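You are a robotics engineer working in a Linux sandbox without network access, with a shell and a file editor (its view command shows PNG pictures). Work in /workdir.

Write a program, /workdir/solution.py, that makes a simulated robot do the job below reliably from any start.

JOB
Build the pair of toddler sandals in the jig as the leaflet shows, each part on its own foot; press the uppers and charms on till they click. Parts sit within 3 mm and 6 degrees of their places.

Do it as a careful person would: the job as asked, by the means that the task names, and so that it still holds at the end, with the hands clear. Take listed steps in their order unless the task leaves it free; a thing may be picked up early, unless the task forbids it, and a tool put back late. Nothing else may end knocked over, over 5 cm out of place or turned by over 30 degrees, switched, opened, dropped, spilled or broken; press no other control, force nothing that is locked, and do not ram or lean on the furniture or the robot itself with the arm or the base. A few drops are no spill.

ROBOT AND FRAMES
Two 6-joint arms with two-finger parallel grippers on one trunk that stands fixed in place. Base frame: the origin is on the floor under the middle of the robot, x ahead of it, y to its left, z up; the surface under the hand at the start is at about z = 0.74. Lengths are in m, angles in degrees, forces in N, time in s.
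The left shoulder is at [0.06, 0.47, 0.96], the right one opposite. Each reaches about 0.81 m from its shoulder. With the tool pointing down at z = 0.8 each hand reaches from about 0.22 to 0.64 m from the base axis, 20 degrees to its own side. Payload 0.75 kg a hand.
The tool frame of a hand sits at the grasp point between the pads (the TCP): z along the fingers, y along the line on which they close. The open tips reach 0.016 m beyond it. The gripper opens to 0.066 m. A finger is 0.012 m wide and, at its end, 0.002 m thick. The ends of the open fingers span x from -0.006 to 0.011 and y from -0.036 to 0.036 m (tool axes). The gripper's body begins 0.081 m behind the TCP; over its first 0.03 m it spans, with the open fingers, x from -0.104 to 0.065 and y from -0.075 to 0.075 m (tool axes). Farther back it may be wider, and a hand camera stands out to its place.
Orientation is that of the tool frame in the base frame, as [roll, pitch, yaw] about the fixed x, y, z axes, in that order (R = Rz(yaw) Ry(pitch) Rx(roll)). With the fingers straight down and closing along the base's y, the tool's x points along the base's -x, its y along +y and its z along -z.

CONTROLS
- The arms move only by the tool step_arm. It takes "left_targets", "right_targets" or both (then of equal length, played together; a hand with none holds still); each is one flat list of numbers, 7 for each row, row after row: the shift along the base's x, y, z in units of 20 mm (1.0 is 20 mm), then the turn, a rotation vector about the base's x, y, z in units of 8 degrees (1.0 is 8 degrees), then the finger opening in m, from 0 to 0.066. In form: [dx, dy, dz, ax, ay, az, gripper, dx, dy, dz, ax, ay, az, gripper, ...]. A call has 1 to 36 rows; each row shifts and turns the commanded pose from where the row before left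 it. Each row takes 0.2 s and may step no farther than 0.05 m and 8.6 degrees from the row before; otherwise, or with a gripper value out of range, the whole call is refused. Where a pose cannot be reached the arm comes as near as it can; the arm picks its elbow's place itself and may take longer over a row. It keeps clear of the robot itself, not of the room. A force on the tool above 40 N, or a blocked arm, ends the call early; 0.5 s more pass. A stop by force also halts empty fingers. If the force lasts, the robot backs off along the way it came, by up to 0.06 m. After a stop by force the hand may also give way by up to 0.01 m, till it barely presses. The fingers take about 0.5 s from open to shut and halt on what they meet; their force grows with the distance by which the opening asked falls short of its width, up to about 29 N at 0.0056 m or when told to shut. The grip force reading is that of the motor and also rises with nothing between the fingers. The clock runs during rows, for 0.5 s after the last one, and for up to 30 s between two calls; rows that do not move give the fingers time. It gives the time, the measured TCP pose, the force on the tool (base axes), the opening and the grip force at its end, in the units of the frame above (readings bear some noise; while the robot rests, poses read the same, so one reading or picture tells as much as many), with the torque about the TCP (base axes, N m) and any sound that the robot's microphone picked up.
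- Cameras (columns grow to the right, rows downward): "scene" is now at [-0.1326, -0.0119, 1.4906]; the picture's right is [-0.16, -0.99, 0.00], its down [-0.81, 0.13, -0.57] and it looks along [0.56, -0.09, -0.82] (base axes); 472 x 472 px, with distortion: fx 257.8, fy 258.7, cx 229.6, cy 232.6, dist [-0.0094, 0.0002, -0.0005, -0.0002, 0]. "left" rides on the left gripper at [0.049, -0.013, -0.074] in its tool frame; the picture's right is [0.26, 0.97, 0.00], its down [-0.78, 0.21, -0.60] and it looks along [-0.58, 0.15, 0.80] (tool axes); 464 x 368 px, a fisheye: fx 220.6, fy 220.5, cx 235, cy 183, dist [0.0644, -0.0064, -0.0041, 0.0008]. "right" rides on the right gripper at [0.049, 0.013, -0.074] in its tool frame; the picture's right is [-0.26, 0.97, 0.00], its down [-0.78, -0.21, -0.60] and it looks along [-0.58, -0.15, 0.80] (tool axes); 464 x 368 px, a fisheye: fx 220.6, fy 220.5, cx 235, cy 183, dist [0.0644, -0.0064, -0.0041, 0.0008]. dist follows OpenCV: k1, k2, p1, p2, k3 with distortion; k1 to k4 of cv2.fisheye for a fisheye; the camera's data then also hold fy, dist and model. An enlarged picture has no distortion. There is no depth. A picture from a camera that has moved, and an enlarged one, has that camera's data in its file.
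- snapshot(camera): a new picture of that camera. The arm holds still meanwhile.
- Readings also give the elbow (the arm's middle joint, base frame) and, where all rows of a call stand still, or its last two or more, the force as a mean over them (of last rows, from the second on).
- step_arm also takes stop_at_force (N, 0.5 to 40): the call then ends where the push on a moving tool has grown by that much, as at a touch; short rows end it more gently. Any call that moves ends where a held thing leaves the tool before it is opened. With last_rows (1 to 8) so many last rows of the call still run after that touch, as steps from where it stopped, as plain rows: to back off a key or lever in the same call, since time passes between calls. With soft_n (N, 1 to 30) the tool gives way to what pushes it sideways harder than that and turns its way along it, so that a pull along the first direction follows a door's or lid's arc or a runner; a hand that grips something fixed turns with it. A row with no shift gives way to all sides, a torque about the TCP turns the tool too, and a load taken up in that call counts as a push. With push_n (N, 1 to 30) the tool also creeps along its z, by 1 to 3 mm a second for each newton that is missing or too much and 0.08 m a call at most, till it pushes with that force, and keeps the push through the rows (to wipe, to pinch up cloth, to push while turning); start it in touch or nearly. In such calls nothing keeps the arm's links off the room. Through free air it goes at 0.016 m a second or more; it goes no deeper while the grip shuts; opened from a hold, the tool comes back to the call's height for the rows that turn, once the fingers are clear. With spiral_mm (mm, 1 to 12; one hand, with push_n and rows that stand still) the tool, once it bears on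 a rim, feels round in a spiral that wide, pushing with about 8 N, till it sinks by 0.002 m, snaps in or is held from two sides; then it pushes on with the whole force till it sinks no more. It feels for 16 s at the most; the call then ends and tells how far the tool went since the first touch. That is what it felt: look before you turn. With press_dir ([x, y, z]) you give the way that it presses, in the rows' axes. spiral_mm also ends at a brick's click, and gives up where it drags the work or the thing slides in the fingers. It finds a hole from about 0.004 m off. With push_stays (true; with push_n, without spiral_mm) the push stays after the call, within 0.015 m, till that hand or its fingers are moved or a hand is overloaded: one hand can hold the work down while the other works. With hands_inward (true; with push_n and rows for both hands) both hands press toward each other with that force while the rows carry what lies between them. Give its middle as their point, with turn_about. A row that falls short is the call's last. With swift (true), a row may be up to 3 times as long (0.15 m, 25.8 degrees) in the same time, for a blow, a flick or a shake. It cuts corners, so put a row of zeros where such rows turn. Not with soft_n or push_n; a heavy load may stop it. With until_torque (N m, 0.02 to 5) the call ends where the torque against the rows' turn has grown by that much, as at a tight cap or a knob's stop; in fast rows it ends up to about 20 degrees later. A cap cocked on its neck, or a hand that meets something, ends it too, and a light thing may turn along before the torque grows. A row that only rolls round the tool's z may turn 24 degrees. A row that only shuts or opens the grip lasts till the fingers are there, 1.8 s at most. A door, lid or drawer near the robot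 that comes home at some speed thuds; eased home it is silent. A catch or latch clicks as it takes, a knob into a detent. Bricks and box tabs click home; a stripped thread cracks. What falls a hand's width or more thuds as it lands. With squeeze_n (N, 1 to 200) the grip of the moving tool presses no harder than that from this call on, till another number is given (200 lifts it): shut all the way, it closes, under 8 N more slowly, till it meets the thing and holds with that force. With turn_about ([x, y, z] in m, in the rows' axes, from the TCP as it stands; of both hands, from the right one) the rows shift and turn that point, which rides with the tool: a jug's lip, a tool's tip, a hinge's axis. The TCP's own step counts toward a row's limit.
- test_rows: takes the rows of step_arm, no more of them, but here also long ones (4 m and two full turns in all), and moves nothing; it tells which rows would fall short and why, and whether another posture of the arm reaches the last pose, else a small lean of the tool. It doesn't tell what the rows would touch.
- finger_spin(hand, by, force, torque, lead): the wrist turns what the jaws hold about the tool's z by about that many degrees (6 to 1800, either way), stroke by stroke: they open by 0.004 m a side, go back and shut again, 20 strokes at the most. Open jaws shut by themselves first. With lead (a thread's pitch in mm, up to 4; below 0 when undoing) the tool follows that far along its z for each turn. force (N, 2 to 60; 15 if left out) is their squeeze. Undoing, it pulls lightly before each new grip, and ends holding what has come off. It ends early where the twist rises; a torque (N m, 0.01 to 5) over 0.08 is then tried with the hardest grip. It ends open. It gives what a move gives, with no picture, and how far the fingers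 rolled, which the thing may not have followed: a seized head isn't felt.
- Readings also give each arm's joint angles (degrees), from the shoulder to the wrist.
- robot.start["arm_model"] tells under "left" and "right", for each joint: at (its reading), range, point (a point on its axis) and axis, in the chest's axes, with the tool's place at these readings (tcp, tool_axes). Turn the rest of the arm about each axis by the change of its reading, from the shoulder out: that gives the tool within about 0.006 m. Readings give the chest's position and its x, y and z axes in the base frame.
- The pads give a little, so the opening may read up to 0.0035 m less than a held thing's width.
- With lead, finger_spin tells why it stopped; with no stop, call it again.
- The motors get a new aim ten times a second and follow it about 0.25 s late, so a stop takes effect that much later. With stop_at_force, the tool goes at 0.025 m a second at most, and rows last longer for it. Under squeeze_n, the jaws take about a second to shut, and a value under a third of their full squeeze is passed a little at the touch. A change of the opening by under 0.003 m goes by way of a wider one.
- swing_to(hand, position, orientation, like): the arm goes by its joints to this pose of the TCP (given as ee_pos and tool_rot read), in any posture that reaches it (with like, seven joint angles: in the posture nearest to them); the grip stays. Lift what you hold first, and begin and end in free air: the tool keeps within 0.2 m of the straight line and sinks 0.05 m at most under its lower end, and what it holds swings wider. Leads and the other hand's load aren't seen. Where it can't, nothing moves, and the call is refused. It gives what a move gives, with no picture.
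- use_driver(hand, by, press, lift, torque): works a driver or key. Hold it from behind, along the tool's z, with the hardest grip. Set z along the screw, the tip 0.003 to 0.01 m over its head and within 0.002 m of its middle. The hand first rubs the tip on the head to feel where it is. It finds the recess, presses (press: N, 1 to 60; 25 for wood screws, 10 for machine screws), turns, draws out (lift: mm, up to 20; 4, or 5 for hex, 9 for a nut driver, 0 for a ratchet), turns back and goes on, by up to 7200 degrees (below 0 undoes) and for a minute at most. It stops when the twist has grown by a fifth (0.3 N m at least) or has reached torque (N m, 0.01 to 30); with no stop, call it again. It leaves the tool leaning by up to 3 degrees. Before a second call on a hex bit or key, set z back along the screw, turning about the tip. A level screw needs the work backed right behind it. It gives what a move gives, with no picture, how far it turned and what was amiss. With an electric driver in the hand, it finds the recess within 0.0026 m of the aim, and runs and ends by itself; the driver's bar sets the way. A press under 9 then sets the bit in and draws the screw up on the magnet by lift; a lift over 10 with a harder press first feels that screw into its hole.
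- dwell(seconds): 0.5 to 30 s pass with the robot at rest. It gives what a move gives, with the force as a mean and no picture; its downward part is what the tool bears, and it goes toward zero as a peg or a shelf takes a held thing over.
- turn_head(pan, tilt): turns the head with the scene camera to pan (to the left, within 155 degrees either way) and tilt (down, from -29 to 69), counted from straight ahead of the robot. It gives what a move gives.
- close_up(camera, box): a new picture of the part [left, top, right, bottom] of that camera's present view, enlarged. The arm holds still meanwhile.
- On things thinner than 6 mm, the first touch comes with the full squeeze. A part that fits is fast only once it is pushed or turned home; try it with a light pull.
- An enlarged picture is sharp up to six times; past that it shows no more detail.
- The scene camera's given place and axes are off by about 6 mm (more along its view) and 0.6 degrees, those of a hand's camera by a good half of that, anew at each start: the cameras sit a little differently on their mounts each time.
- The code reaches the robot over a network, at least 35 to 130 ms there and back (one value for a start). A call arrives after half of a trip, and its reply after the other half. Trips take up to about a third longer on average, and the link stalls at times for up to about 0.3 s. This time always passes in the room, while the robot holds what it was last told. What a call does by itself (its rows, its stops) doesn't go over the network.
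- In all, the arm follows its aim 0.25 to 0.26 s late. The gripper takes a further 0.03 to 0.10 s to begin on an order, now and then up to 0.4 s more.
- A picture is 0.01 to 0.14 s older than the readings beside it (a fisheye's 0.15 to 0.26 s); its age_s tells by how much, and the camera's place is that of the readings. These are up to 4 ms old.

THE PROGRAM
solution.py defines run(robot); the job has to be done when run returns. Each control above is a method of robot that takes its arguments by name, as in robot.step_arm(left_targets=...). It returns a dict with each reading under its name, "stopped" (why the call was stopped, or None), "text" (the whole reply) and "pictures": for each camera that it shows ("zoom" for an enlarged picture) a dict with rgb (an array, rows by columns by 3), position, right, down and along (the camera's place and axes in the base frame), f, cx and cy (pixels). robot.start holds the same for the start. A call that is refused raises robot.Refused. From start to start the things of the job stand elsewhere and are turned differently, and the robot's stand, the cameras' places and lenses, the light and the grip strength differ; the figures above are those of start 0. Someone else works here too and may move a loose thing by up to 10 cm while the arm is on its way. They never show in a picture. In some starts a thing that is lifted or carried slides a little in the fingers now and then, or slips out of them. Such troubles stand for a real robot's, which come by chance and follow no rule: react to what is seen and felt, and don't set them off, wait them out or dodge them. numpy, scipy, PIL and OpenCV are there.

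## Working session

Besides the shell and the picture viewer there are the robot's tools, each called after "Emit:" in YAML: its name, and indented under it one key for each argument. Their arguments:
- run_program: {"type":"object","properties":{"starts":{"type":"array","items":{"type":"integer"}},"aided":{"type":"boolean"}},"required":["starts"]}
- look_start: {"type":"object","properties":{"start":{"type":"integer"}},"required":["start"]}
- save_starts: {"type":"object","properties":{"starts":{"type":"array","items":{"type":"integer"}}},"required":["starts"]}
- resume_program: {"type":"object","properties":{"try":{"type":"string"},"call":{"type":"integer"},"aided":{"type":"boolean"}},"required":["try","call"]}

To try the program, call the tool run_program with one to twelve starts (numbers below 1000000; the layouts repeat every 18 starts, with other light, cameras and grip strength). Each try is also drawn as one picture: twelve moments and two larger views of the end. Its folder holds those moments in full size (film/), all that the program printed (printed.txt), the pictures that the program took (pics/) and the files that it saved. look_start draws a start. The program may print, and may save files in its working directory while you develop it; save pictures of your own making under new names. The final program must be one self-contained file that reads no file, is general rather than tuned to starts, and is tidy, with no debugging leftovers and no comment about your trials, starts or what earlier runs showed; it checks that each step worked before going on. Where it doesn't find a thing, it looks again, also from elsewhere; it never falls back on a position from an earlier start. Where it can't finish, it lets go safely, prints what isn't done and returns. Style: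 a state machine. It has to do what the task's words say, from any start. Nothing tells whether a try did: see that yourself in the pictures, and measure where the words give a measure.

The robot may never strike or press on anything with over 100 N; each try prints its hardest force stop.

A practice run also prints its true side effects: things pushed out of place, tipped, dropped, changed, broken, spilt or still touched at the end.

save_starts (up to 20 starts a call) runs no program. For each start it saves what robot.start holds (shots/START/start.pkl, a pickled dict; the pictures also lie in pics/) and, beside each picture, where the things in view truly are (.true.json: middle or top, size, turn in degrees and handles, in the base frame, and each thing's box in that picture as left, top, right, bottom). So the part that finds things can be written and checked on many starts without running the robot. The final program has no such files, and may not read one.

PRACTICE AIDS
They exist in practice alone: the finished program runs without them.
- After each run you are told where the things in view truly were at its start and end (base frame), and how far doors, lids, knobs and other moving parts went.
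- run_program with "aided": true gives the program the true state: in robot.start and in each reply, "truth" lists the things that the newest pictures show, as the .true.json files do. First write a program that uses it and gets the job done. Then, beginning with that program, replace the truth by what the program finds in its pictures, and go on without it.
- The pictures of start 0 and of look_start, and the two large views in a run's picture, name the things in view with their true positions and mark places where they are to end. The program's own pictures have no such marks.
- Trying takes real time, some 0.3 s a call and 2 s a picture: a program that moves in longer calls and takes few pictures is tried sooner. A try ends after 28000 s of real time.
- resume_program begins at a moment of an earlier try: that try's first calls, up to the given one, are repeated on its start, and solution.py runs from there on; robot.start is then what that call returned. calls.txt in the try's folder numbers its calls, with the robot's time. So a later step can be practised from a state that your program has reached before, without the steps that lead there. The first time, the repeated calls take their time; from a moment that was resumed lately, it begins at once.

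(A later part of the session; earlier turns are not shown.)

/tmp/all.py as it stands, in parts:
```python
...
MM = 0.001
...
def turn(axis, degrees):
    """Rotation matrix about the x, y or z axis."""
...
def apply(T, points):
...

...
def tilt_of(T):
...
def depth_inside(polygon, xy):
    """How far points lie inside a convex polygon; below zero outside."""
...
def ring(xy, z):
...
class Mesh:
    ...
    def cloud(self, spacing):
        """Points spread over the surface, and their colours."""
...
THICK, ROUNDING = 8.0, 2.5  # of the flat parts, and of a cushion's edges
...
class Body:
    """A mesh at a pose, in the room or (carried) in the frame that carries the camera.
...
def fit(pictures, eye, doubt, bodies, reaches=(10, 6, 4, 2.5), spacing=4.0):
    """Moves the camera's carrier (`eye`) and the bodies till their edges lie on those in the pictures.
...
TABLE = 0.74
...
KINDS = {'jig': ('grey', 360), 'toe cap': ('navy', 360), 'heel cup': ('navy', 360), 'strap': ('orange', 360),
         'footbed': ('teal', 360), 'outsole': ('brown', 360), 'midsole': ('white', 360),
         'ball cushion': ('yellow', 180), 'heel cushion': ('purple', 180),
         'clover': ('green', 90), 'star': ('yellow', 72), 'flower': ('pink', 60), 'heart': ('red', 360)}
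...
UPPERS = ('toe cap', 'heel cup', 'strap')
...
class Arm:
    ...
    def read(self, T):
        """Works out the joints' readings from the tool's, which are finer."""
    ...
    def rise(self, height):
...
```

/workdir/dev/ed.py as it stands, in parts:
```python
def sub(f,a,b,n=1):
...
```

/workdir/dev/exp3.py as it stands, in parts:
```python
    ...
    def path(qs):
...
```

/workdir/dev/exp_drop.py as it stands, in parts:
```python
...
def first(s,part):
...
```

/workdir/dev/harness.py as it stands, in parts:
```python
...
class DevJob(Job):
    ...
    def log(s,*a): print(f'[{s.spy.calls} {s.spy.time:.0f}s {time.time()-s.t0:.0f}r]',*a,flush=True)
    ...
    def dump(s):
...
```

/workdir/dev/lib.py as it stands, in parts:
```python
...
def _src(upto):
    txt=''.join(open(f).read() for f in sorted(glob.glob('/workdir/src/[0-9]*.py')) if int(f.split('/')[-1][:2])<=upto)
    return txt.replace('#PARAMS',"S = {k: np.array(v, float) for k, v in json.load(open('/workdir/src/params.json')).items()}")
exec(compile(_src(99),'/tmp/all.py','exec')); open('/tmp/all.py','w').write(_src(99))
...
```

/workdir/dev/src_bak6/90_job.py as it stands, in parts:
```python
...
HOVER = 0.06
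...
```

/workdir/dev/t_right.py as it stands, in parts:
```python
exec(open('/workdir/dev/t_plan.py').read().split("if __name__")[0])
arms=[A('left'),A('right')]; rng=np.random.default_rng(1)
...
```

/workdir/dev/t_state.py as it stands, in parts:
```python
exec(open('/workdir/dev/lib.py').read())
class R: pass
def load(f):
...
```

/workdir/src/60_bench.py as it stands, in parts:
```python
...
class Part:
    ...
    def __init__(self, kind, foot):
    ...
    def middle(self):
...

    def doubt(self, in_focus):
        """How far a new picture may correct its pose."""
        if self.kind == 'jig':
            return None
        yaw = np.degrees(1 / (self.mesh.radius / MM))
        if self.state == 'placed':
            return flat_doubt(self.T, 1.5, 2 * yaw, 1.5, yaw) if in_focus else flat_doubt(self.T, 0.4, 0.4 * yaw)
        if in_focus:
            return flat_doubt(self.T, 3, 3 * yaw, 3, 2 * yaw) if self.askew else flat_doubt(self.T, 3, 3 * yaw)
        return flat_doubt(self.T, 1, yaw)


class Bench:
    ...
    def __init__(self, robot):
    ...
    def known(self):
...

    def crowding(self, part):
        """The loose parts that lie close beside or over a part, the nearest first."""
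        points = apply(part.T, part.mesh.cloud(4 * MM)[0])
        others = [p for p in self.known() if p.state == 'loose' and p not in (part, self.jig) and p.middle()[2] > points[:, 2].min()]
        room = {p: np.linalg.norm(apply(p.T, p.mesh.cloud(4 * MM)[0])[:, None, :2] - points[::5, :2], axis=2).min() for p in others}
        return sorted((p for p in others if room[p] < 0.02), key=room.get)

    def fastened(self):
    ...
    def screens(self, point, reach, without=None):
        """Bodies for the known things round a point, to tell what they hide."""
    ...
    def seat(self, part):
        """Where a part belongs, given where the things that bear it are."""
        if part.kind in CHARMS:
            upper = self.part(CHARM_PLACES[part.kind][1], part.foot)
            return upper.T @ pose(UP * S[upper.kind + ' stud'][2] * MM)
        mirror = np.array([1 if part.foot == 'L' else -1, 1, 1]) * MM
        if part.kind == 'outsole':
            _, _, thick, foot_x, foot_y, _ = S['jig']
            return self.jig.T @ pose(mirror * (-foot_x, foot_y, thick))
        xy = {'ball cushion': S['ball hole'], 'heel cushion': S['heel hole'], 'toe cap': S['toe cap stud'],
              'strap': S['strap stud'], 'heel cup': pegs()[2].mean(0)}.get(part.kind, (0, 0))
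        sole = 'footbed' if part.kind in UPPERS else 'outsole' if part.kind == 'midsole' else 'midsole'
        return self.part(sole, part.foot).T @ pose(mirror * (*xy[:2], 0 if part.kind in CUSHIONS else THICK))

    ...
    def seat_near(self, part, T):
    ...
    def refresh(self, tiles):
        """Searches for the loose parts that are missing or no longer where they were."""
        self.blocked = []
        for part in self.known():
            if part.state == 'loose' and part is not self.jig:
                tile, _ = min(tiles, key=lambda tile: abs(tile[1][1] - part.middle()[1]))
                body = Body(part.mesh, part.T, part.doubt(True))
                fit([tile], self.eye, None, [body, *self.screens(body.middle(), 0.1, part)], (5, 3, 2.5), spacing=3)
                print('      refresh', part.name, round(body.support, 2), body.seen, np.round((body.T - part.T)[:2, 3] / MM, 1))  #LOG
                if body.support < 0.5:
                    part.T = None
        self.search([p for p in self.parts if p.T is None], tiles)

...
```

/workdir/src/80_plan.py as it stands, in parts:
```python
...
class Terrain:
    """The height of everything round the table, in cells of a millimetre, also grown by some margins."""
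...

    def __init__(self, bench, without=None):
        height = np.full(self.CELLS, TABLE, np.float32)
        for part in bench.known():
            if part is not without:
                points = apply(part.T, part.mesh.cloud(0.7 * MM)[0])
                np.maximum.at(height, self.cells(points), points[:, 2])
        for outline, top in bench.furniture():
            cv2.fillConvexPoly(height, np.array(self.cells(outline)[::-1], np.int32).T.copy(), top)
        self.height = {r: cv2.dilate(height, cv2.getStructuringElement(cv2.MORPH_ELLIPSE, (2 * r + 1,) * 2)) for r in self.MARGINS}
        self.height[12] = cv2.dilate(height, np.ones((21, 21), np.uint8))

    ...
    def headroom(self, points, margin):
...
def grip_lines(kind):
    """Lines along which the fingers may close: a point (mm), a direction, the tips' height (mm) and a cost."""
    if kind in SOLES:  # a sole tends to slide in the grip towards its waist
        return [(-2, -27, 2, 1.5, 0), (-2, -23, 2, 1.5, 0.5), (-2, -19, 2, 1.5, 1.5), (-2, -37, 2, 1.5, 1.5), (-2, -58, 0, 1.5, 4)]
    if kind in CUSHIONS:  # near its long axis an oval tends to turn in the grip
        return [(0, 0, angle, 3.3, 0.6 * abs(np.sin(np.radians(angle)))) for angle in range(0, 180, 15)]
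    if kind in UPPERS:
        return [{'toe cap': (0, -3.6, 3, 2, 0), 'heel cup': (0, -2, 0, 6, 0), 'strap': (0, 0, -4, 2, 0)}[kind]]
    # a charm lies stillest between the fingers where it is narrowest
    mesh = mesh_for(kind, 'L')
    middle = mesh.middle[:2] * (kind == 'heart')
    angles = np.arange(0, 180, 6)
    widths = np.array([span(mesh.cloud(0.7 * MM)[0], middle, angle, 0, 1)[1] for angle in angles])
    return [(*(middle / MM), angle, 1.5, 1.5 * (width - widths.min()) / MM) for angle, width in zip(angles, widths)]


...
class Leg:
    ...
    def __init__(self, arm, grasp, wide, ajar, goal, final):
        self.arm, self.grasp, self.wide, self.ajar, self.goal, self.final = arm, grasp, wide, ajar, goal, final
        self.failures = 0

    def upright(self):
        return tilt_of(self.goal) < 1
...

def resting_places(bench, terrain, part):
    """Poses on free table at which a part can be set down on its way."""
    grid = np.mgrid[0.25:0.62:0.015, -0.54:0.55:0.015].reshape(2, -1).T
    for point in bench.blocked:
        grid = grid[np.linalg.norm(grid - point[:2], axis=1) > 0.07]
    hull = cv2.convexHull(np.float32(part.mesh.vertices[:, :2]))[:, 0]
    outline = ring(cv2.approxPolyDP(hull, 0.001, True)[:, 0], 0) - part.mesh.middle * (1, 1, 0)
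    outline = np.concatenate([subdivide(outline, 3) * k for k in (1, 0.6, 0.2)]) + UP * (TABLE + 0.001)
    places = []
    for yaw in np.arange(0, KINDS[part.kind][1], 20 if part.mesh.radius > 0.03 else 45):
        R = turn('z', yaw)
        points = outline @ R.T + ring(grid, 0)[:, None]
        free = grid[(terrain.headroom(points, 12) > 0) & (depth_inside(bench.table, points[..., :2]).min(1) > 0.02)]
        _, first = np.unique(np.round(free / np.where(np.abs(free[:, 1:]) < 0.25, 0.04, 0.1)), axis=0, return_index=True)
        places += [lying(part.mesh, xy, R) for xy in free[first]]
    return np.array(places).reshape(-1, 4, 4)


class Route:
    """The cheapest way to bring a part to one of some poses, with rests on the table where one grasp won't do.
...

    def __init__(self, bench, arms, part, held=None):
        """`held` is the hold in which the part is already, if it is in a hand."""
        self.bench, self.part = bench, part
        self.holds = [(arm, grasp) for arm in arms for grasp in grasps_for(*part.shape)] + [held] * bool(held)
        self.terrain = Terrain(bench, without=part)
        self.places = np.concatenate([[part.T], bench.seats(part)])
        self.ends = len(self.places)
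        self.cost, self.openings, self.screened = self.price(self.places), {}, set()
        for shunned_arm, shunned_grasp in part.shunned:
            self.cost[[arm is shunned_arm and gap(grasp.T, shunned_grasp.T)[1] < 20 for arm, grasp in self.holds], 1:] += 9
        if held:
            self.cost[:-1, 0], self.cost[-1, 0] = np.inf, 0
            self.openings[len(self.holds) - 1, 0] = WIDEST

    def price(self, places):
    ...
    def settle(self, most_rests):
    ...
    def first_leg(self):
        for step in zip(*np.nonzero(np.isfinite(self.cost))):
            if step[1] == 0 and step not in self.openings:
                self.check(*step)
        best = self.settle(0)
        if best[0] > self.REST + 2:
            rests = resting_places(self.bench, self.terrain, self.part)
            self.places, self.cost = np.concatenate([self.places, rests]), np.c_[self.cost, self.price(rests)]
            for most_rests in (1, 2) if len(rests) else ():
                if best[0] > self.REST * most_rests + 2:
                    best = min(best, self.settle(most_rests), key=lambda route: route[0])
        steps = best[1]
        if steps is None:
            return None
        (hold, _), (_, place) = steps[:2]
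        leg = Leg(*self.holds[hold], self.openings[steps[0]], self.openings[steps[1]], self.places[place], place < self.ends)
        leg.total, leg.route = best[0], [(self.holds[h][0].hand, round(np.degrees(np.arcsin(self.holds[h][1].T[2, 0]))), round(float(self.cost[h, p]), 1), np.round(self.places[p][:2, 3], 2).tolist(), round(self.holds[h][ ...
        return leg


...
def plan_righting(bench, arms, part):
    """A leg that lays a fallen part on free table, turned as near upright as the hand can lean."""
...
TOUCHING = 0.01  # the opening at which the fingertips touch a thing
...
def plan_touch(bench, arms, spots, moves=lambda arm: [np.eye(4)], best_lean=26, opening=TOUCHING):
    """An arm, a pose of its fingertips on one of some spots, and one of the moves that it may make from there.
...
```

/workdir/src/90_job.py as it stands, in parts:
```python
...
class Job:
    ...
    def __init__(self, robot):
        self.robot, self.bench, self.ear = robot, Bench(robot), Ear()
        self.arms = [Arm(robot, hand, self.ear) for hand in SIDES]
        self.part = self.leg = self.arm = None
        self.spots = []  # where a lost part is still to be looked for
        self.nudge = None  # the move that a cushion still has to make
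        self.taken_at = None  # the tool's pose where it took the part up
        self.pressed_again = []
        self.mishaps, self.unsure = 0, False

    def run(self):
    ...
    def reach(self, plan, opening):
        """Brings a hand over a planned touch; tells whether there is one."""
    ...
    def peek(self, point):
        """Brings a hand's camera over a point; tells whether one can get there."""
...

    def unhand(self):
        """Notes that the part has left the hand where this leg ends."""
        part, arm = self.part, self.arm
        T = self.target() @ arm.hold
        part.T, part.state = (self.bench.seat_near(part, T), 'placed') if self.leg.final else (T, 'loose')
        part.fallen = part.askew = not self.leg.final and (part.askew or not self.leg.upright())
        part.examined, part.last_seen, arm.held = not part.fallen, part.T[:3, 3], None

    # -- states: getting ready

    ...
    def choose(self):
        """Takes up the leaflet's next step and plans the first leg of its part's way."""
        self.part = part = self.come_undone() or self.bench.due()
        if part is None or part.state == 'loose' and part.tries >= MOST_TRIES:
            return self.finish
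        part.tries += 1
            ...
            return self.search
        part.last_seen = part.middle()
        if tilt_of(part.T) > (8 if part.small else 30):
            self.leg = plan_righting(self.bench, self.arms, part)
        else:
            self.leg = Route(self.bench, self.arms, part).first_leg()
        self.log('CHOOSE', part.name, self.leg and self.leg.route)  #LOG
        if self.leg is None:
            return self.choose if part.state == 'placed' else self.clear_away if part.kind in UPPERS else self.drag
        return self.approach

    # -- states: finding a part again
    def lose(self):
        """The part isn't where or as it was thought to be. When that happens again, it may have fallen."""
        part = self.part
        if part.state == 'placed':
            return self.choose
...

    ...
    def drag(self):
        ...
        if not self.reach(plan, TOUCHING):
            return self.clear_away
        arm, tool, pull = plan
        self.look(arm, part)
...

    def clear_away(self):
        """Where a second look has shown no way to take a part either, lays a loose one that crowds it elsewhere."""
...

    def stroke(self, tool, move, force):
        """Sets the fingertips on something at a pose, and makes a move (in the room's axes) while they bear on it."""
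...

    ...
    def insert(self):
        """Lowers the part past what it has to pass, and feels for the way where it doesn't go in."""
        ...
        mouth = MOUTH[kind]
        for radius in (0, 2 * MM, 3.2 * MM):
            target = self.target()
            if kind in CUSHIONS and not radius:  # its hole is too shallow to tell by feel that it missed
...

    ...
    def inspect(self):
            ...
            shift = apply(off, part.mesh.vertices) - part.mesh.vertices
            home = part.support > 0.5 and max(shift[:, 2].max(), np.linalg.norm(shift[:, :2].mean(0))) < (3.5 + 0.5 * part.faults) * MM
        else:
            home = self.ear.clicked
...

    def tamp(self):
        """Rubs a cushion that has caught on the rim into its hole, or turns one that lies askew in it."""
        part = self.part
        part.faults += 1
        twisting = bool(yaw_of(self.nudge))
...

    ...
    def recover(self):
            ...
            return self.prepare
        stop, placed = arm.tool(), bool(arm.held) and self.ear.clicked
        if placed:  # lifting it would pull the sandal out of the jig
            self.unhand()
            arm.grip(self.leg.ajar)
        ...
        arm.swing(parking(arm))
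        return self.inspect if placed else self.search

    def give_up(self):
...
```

```bash
cd /workdir; cp -r src dev/src_bak9; grep -n "without=" src/*.py dev/exp_d.py dev/exp_drop.py dev/t_state.py dev/t_plan.py dev/t_right.py | cut -c1-150; python3 - <<'EOF'
import sys,json,re; sys.path.insert(0,'/workdir/dev')
from ed import sub
P=json.load(open('src/params.json')); P['strap stud']=[-1.15,6.1,41.0]; P['toe cap stud']=[1.1,50.6,30.0]; json.dump(P,open('src/params.json','w'))
sub('80_plan.py',"{'toe cap': (0, -3.6, 3, 2, 0), 'heel cup': (0, -2, 0, 6, 0), 'strap': (0, 0, -4, 2, 0)}","{'toe cap': (0, -3.45, 3, 2, 0), 'heel cup': (0, -2, 0, 6, 0), 'strap': (1.15, -0.35, -4, 2, 0)}")
sub('80_plan.py','''    def __init__(self, bench, without=None):
        height = np.full(self.CELLS, TABLE, np.float32)
        for part in bench.known():
            if part is not without:''','''    def __init__(self, bench, without=()):
        height = np.full(self.CELLS, TABLE, np.float32)
        for part in bench.known():
            if part not in without:''')
for f in ('src/80_plan.py','src/90_job.py','dev/exp_d.py','dev/t_state.py','dev/t_plan.py','dev/t_right.py','dev/exp_c.py'):
    s=open(f).read(); s=re.sub(r'(Terrain\([\w.]+, ?without=)(\w+)\)',r'\1[\2])',s); open(f,'w').write(s)
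sub('80_plan.py','''def resting_places(bench, terrain, part):
    """Poses on free table at which a part can be set down on its way."""
    grid = np.mgrid[0.25:0.62:0.015, -0.54:0.55:0.015].reshape(2, -1).T
''','''def resting_places(bench, terrain, part, tight=False):
    """Poses on free table at which a part can be set down on its way. Tight ones are sought only where both hands reach."""
    margin, step, side = (5, 0.006, 0.21) if tight else (12, 0.015, 0.54)
    grid = np.mgrid[0.25:0.62:step, -side:side + MM:step].reshape(2, -1).T
''')
sub('80_plan.py','''    for yaw in np.arange(0, KINDS[part.kind][1], 20 if part.mesh.radius > 0.03 else 45):
        R = turn('z', yaw)
        points = outline @ R.T + ring(grid, 0)[:, None]
        free = grid[(terrain.headroom(points, 12) > 0) & (depth_inside(bench.table, points[..., :2]).min(1) > 0.02)]
''','''    for yaw in np.arange(0, KINDS[part.kind][1], (20 if part.mesh.radius > 0.03 else 45) / (2 if tight else 1)):
        R = turn('z', yaw)
        points = outline @ R.T + ring(grid, 0)[:, None]
        clear = terrain.headroom(points, margin) > 0
        free = grid[clear][depth_inside(bench.table, points[clear, :, :2]).min(1) > 1.6 * margin * MM]
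''')
sub('80_plan.py','''    def __init__(self, bench, arms, part, held=None):
        """`held` is the hold in which the part is already, if it is in a hand."""''','''    def __init__(self, bench, arms, part, held=None, ignored=()):
        """`held` is the hold in which the part is already, if it is in a hand. `ignored` parts are thought away."""''')
sub('80_plan.py','''        self.terrain = Terrain(bench, without=[part])
        self.places''','''        self.terrain = Terrain(bench, without=[part, *ignored])
        self.places''')
sub('80_plan.py','''        if best[0] > self.REST + 2:
            rests = resting_places(self.bench, self.terrain, self.part)
            self.places, self.cost = np.concatenate([self.places, rests]), np.c_[self.cost, self.price(rests)]
            for most_rests in (1, 2) if len(rests) else ():
                if best[0] > self.REST * most_rests + 2:
                    best = min(best, self.settle(most_rests), key=lambda route: route[0])
''','''        for tight in (False, True):
            if best[0] > (6 if tight else 1) * self.REST + 2 and np.isfinite(self.cost[:, 0]).any():
                rests = resting_places(self.bench, self.terrain, self.part, tight)
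                self.places, self.cost = np.concatenate([self.places, rests]), np.c_[self.cost, self.price(rests) + 2 * tight]
                self.screened.clear()
                for most_rests in (1, 2) if len(rests) else ():
                    if best[0] > self.REST * most_rests + 2:
                        best = min(best, self.settle(most_rests), key=lambda route: route[0])
''')
sub('80_plan.py','''        leg.total, leg.route''','''        leg.stops = [self.places[place] for _, place in steps[::2]]
        leg.total, leg.route''')
sub('80_plan.py','''        self.failures = 0
''','''        self.failures = 0
        self.stops = []  # the poses at which the part is taken up, on this leg and those that follow
''')
sub('60_bench.py','''    def crowding(self, part):
        """The loose parts that lie close beside or over a part, the nearest first."""
        points = apply(part.T, part.mesh.cloud(4 * MM)[0])
        others = [p for p in self.known() if p.state == 'loose' and p not in (part, self.jig) and p.middle()[2] > points[:, 2].min()]
        room = {p: np.linalg.norm(apply(p.T, p.mesh.cloud(4 * MM)[0])[:, None, :2] - points[::5, :2], axis=2).min() for p in others}
        return sorted((p for p in others if room[p] < 0.02), key=room.get)
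''','''    def loose(self):
        return [p for p in self.known() if p.state == 'loose' and p is not self.jig]

    def crowding(self, part, points, reach):
        """The other loose parts that lie beside or over some points of a part, within some reach; the nearest first."""
        others = [p for p in self.loose() if p is not part and p.middle()[2] > points[:, 2].min()]
        room = {p: np.linalg.norm(apply(p.T, p.mesh.cloud(4 * MM)[0])[:, None, :2] - points[:, :2], axis=2).min() for p in others}
        return sorted((p for p in others if room[p] < reach), key=room.get)
''')
sub('60_bench.py','''        for part in self.known():
            if part.state == 'loose' and part is not self.jig:
                tile, _ = min(tiles, key=lambda tile: abs(tile[1][1] - part.middle()[1]))
                body = Body(part.mesh, part.T, part.doubt(True))
                fit([tile], self.eye, None, [body, *self.screens(body.middle(), 0.1, part)], (5, 3, 2.5), spacing=3)
                print('      refresh', part.name, round(body.support, 2), body.seen, np.round((body.T - part.T)[:2, 3] / MM, 1))  #LOG
                if body.support < 0.5:
                    part.T = None
''','''        for part in self.loose():
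            tile, _ = min(tiles, key=lambda tile: abs(tile[1][1] - part.middle()[1]))
            body = Body(part.mesh, part.T, part.doubt(True))
            fit([tile], self.eye, None, [body, *self.screens(body.middle(), 0.1, part)], (5, 3, 2.5), spacing=3)
            print('      refresh', part.name, round(body.support, 2), body.seen, np.round((body.T - part.T)[:2, 3] / MM, 1))  #LOG
            if body.support < 0.5:
                part.T = None
''')
sub('60_bench.py','''    def doubt(self, in_focus):''','''    def toppled(self):
        return tilt_of(self.T) > (8 if self.small else 30)

    def doubt(self, in_focus):''')
sub('90_job.py','''        if tilt_of(part.T) > (8 if part.small else 30):
            self.leg = plan_righting(self.bench, self.arms, part)
        else:
            self.leg = Route(self.bench, self.arms, part).first_leg()
        self.log('CHOOSE', part.name, self.leg and self.leg.route)  #LOG
        if self.leg is None:
            return self.choose if part.state == 'placed' else self.clear_away if part.kind in UPPERS else self.drag
        return self.approach
''','''        if part.state == 'loose' and part.misses > 1 and self.clears([part.T], 0.006):  # another part may hide it
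            return self.approach
        self.leg = plan_righting(self.bench, self.arms, part) if part.toppled() else Route(self.bench, self.arms, part).first_leg()
        self.log('CHOOSE', part.name, self.leg and self.leg.route)  #LOG
        return self.approach if self.leg else self.choose if part.state == 'placed' else self.make_way

    def make_way(self):
        """There is no way for the part. Where loose parts are to blame, one of them is laid elsewhere first."""
        part = self.part
        if part.toppled():
            stops = [part.T]
        else:
            leg = Route(self.bench, self.arms, part, ignored=self.bench.loose()).first_leg()
            stops = leg.stops if leg else []
        if stops and self.clears(stops, 0.02):
            return self.approach
        return self.lose if part.kind in UPPERS else self.drag
''')
s=open('src/90_job.py').read(); a=s.index('    def clear_away(self):'); b=s.index('    def stroke(self')
open('src/90_job.py','w').write(s[:a]+s[b:])
sub('90_job.py','''            return self.clear_away
''','''            return self.approach if self.clears([part.T], 0.05) else self.lose
''')
sub('90_job.py','''    def unhand(self):''','''    def clears(self, poses, reach):
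        """Turns to a loose part that crowds the present one at some poses, with a leg that takes it away; tells whether there is one."""
        points = np.concatenate([apply(T, self.part.mesh.cloud(8 * MM)[0]) for T in poses])
        for other in self.bench.crowding(self.part, points, reach):
            self.bench.blocked = list(points[::10])
            self.leg = plan_righting(self.bench, self.arms, other)
            self.log('CLEAR', other.name, self.leg and self.leg.route)  #LOG
            if self.leg:
                self.part, other.last_seen = other, other.middle()
                return True
        return False

    def unhand(self):''')
sub('90_job.py','''        part.examined, part.last_seen, arm.held = not part.fallen, part.T[:3, 3], None
''','''        part.examined, part.last_seen, arm.held = not part.fallen, part.T[:3, 3], None
        self.unchecked = True
''')
sub('90_job.py','''        self.mishaps, self.unsure = 0, False
''','''        self.unchecked = False  # the part hasn't been looked at since it was last touched
        self.mishaps, self.unsure = 0, False
''')
sub('90_job.py','''        part = self.part
        if self.arm.parked and not self.peek''','''        part, self.unchecked = self.part, False
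        if self.arm.parked and not self.peek''')
sub('90_job.py','''            home = part.support > 0.5 and max(shift[:, 2].max(), np.linalg.norm(shift[:, :2].mean(0))) < (3.5 + 0.5 * part.faults) * MM
''','''            proud, aside, tolerance = shift[:, 2].max(), np.linalg.norm(shift[:, :2].mean(0)), (3.5 + 0.5 * part.faults) * MM
            home = part.support > 0.5 and max(proud, aside) < tolerance
            if not home and part.support > 0.7:
                part.faults += 1
                if aside < tolerance and part.faults % 2:
                    return self.pat
                part.state, part.askew = 'loose', True
                return self.choose
''')
sub('90_job.py','''    def tamp(self):
        """Rubs a cushion that has caught on the rim into its hole, or turns one that lies askew in it."""
        part = self.part
''','''    def pat(self):
        """Pushes down a sole that has stuck on its way, where it stands highest."""
        part, self.unchecked = self.part, True
        spots = apply(part.T, np.array([(0, y, THICK) for y in (64, 0, -22, -72)]) * MM)
        plan = plan_touch(self.bench, self.arms, [(spot, -spot[2] / MM) for spot in spots])
        part.T = self.bench.seat_near(part, part.T)
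        if self.reach(plan, TOUCHING):
            arm, tool, still = plan
            self.stroke(tool, still, 10)
            arm.rise(HOVER)
            self.peek(part.middle())
        return self.inspect

    def tamp(self):
        """Rubs a cushion that has caught on the rim into its hole, or turns one that lies askew in it."""
        part, self.unchecked = self.part, True
''')
sub('90_job.py','''        stop, placed = arm.tool(), bool(arm.held) and self.ear.clicked
        if placed:  # lifting it would pull the sandal out of the jig
''','''        stop = arm.tool()
        if arm.held and self.ear.clicked:  # lifting it would pull the sandal out of the jig
''')
sub('90_job.py','''        return self.inspect if placed else self.search
''','''        return self.inspect if self.unchecked and part.state == 'placed' else self.search
''')
sub('90_job.py','''        for radius in (0, 2 * MM, 3.2 * MM):
''','''        for radius in np.array([0, 2, 3.2]) * MM * (1 + 0.3 * min(self.leg.failures, 1)):
''')
EOF
grep -n "def depth_inside" -A10 src/*.py; grep -n "def seat_near" -A3 src/60_bench.py
```

```text
src/60_bench.py:78:    def screens(self, point, reach, without=None):
src/80_plan.py:40:    def __init__(self, bench, without=None):
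src/80_plan.py:211:        self.terrain = Terrain(bench, without=part)
src/80_plan.py:330:    terrain, most_tilt, options = Terrain(bench, without=part), max(tilt_of(part.T) - 35, 20), []
src/80_plan.py:406:    others = Terrain(bench, without=part)
src/90_job.py:108:        terrain = Terrain(self.bench, without=part) if part.fallen else None
dev/exp_d.py:7:        ter=Terrain(b,without=target); full=Terrain(b)
dev/t_state.py:10:    ter=Terrain(b,without=p); out=[]; rests=resting_places(b,ter,p)
dev/t_plan.py:11:    ter=Terrain(b,without=p); out=[]
dev/t_right.py:11:    spots=open_spots(b,Terrain(b,without=p),p)
src/10_geometry.py:96:def depth_inside(polygon, xy):
src/10_geometry.py-97-    """How far points lie inside a convex polygon; below zero outside."""
src/10_geometry.py-98-    sides = np.roll(polygon, -1, 0) - polygon
src/10_geometry.py-99-    inward = sides[:, ::-1] * (-1, 1) / np.linalg.norm(sides, axis=1, keepdims=True)
src/10_geometry.py-100-    inward *= np.sign(inward[0] @ (polygon.mean(0) - polygon[0]))
src/10_geometry.py-101-    return (xy @ inward.T - (polygon * inward).sum(1)).min(-1)
119:    def seat_near(self, part, T):
120-        return min((self.seat(part) @ flat(0, 0, 0, yaw) for yaw in range(0, 360, KINDS[part.kind][1])), key=lambda seat: gap(seat, T)[1])
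121-
122-    def overview(self, pan, tilt):
```

```bash
cd /workdir && ls && ls src dev runs | head -100 && wc -l src/*
```

```text
dev
pics
runs
shots
solution.py
src
start0
dev:
base.py
bundle.py
data.py
ed.py
exp1.py
exp10.py
exp2.py
exp3.py
exp4.py
exp5.py
exp6.py
exp7.py
exp8.py
exp9.py
exp_a.py
exp_b.py
exp_c.py
exp_d.py
exp_drop.py
fingerfit.py
harness.py
lay
lg.sh
lib.py
lk.py
mk.py
mont.py
order.py
params_b2.json
plot.py
runbundle.py
runbundle2.py
sab1.py
src_bak1
src_bak2
src_bak3
src_bak4
src_bak5
src_bak6
src_bak7
src_bak8
src_bak9
st.py
survey.py
t_cush.py
t_cush2.py
t_cush3.py
t_fric.py
t_look.py
t_oval.py
t_oval2.py
t_oval3.py
t_oval4.py
t_oval5.py
t_oval6.py
t_oval7.py
t_oval8.py
t_oval9.py
t_plan.py
t_right.py
t_rim.py
t_rim2.py
t_rim3.py
t_slide.py
t_state.py
t_survey.py
t_survey2.py
tidy.py
vc.py
vl.py

runs:
002_start0
003_start0
003_start1
003_start2
003_start3
003_start4
003_start5
003_start6
003_start7
003_start8
004_start0
005_start0
006_start0
007_start0
007_start1
007_start2
008_start10
008_start11
008_start12
008_start13
008_start14
008_start15
008_start16
008_start17
008_start9
009_start0
010_start0
   101 src/10_geometry.py
   109 src/20_mesh.py
   179 src/30_shapes.py
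   316 src/40_vision.py
   267 src/45_find.py
    56 src/50_kinematics.py
   243 src/60_bench.py
   260 src/70_arm.py
   424 src/80_plan.py
   695 src/90_job.py
     0 src/params.json
  2650 total
```

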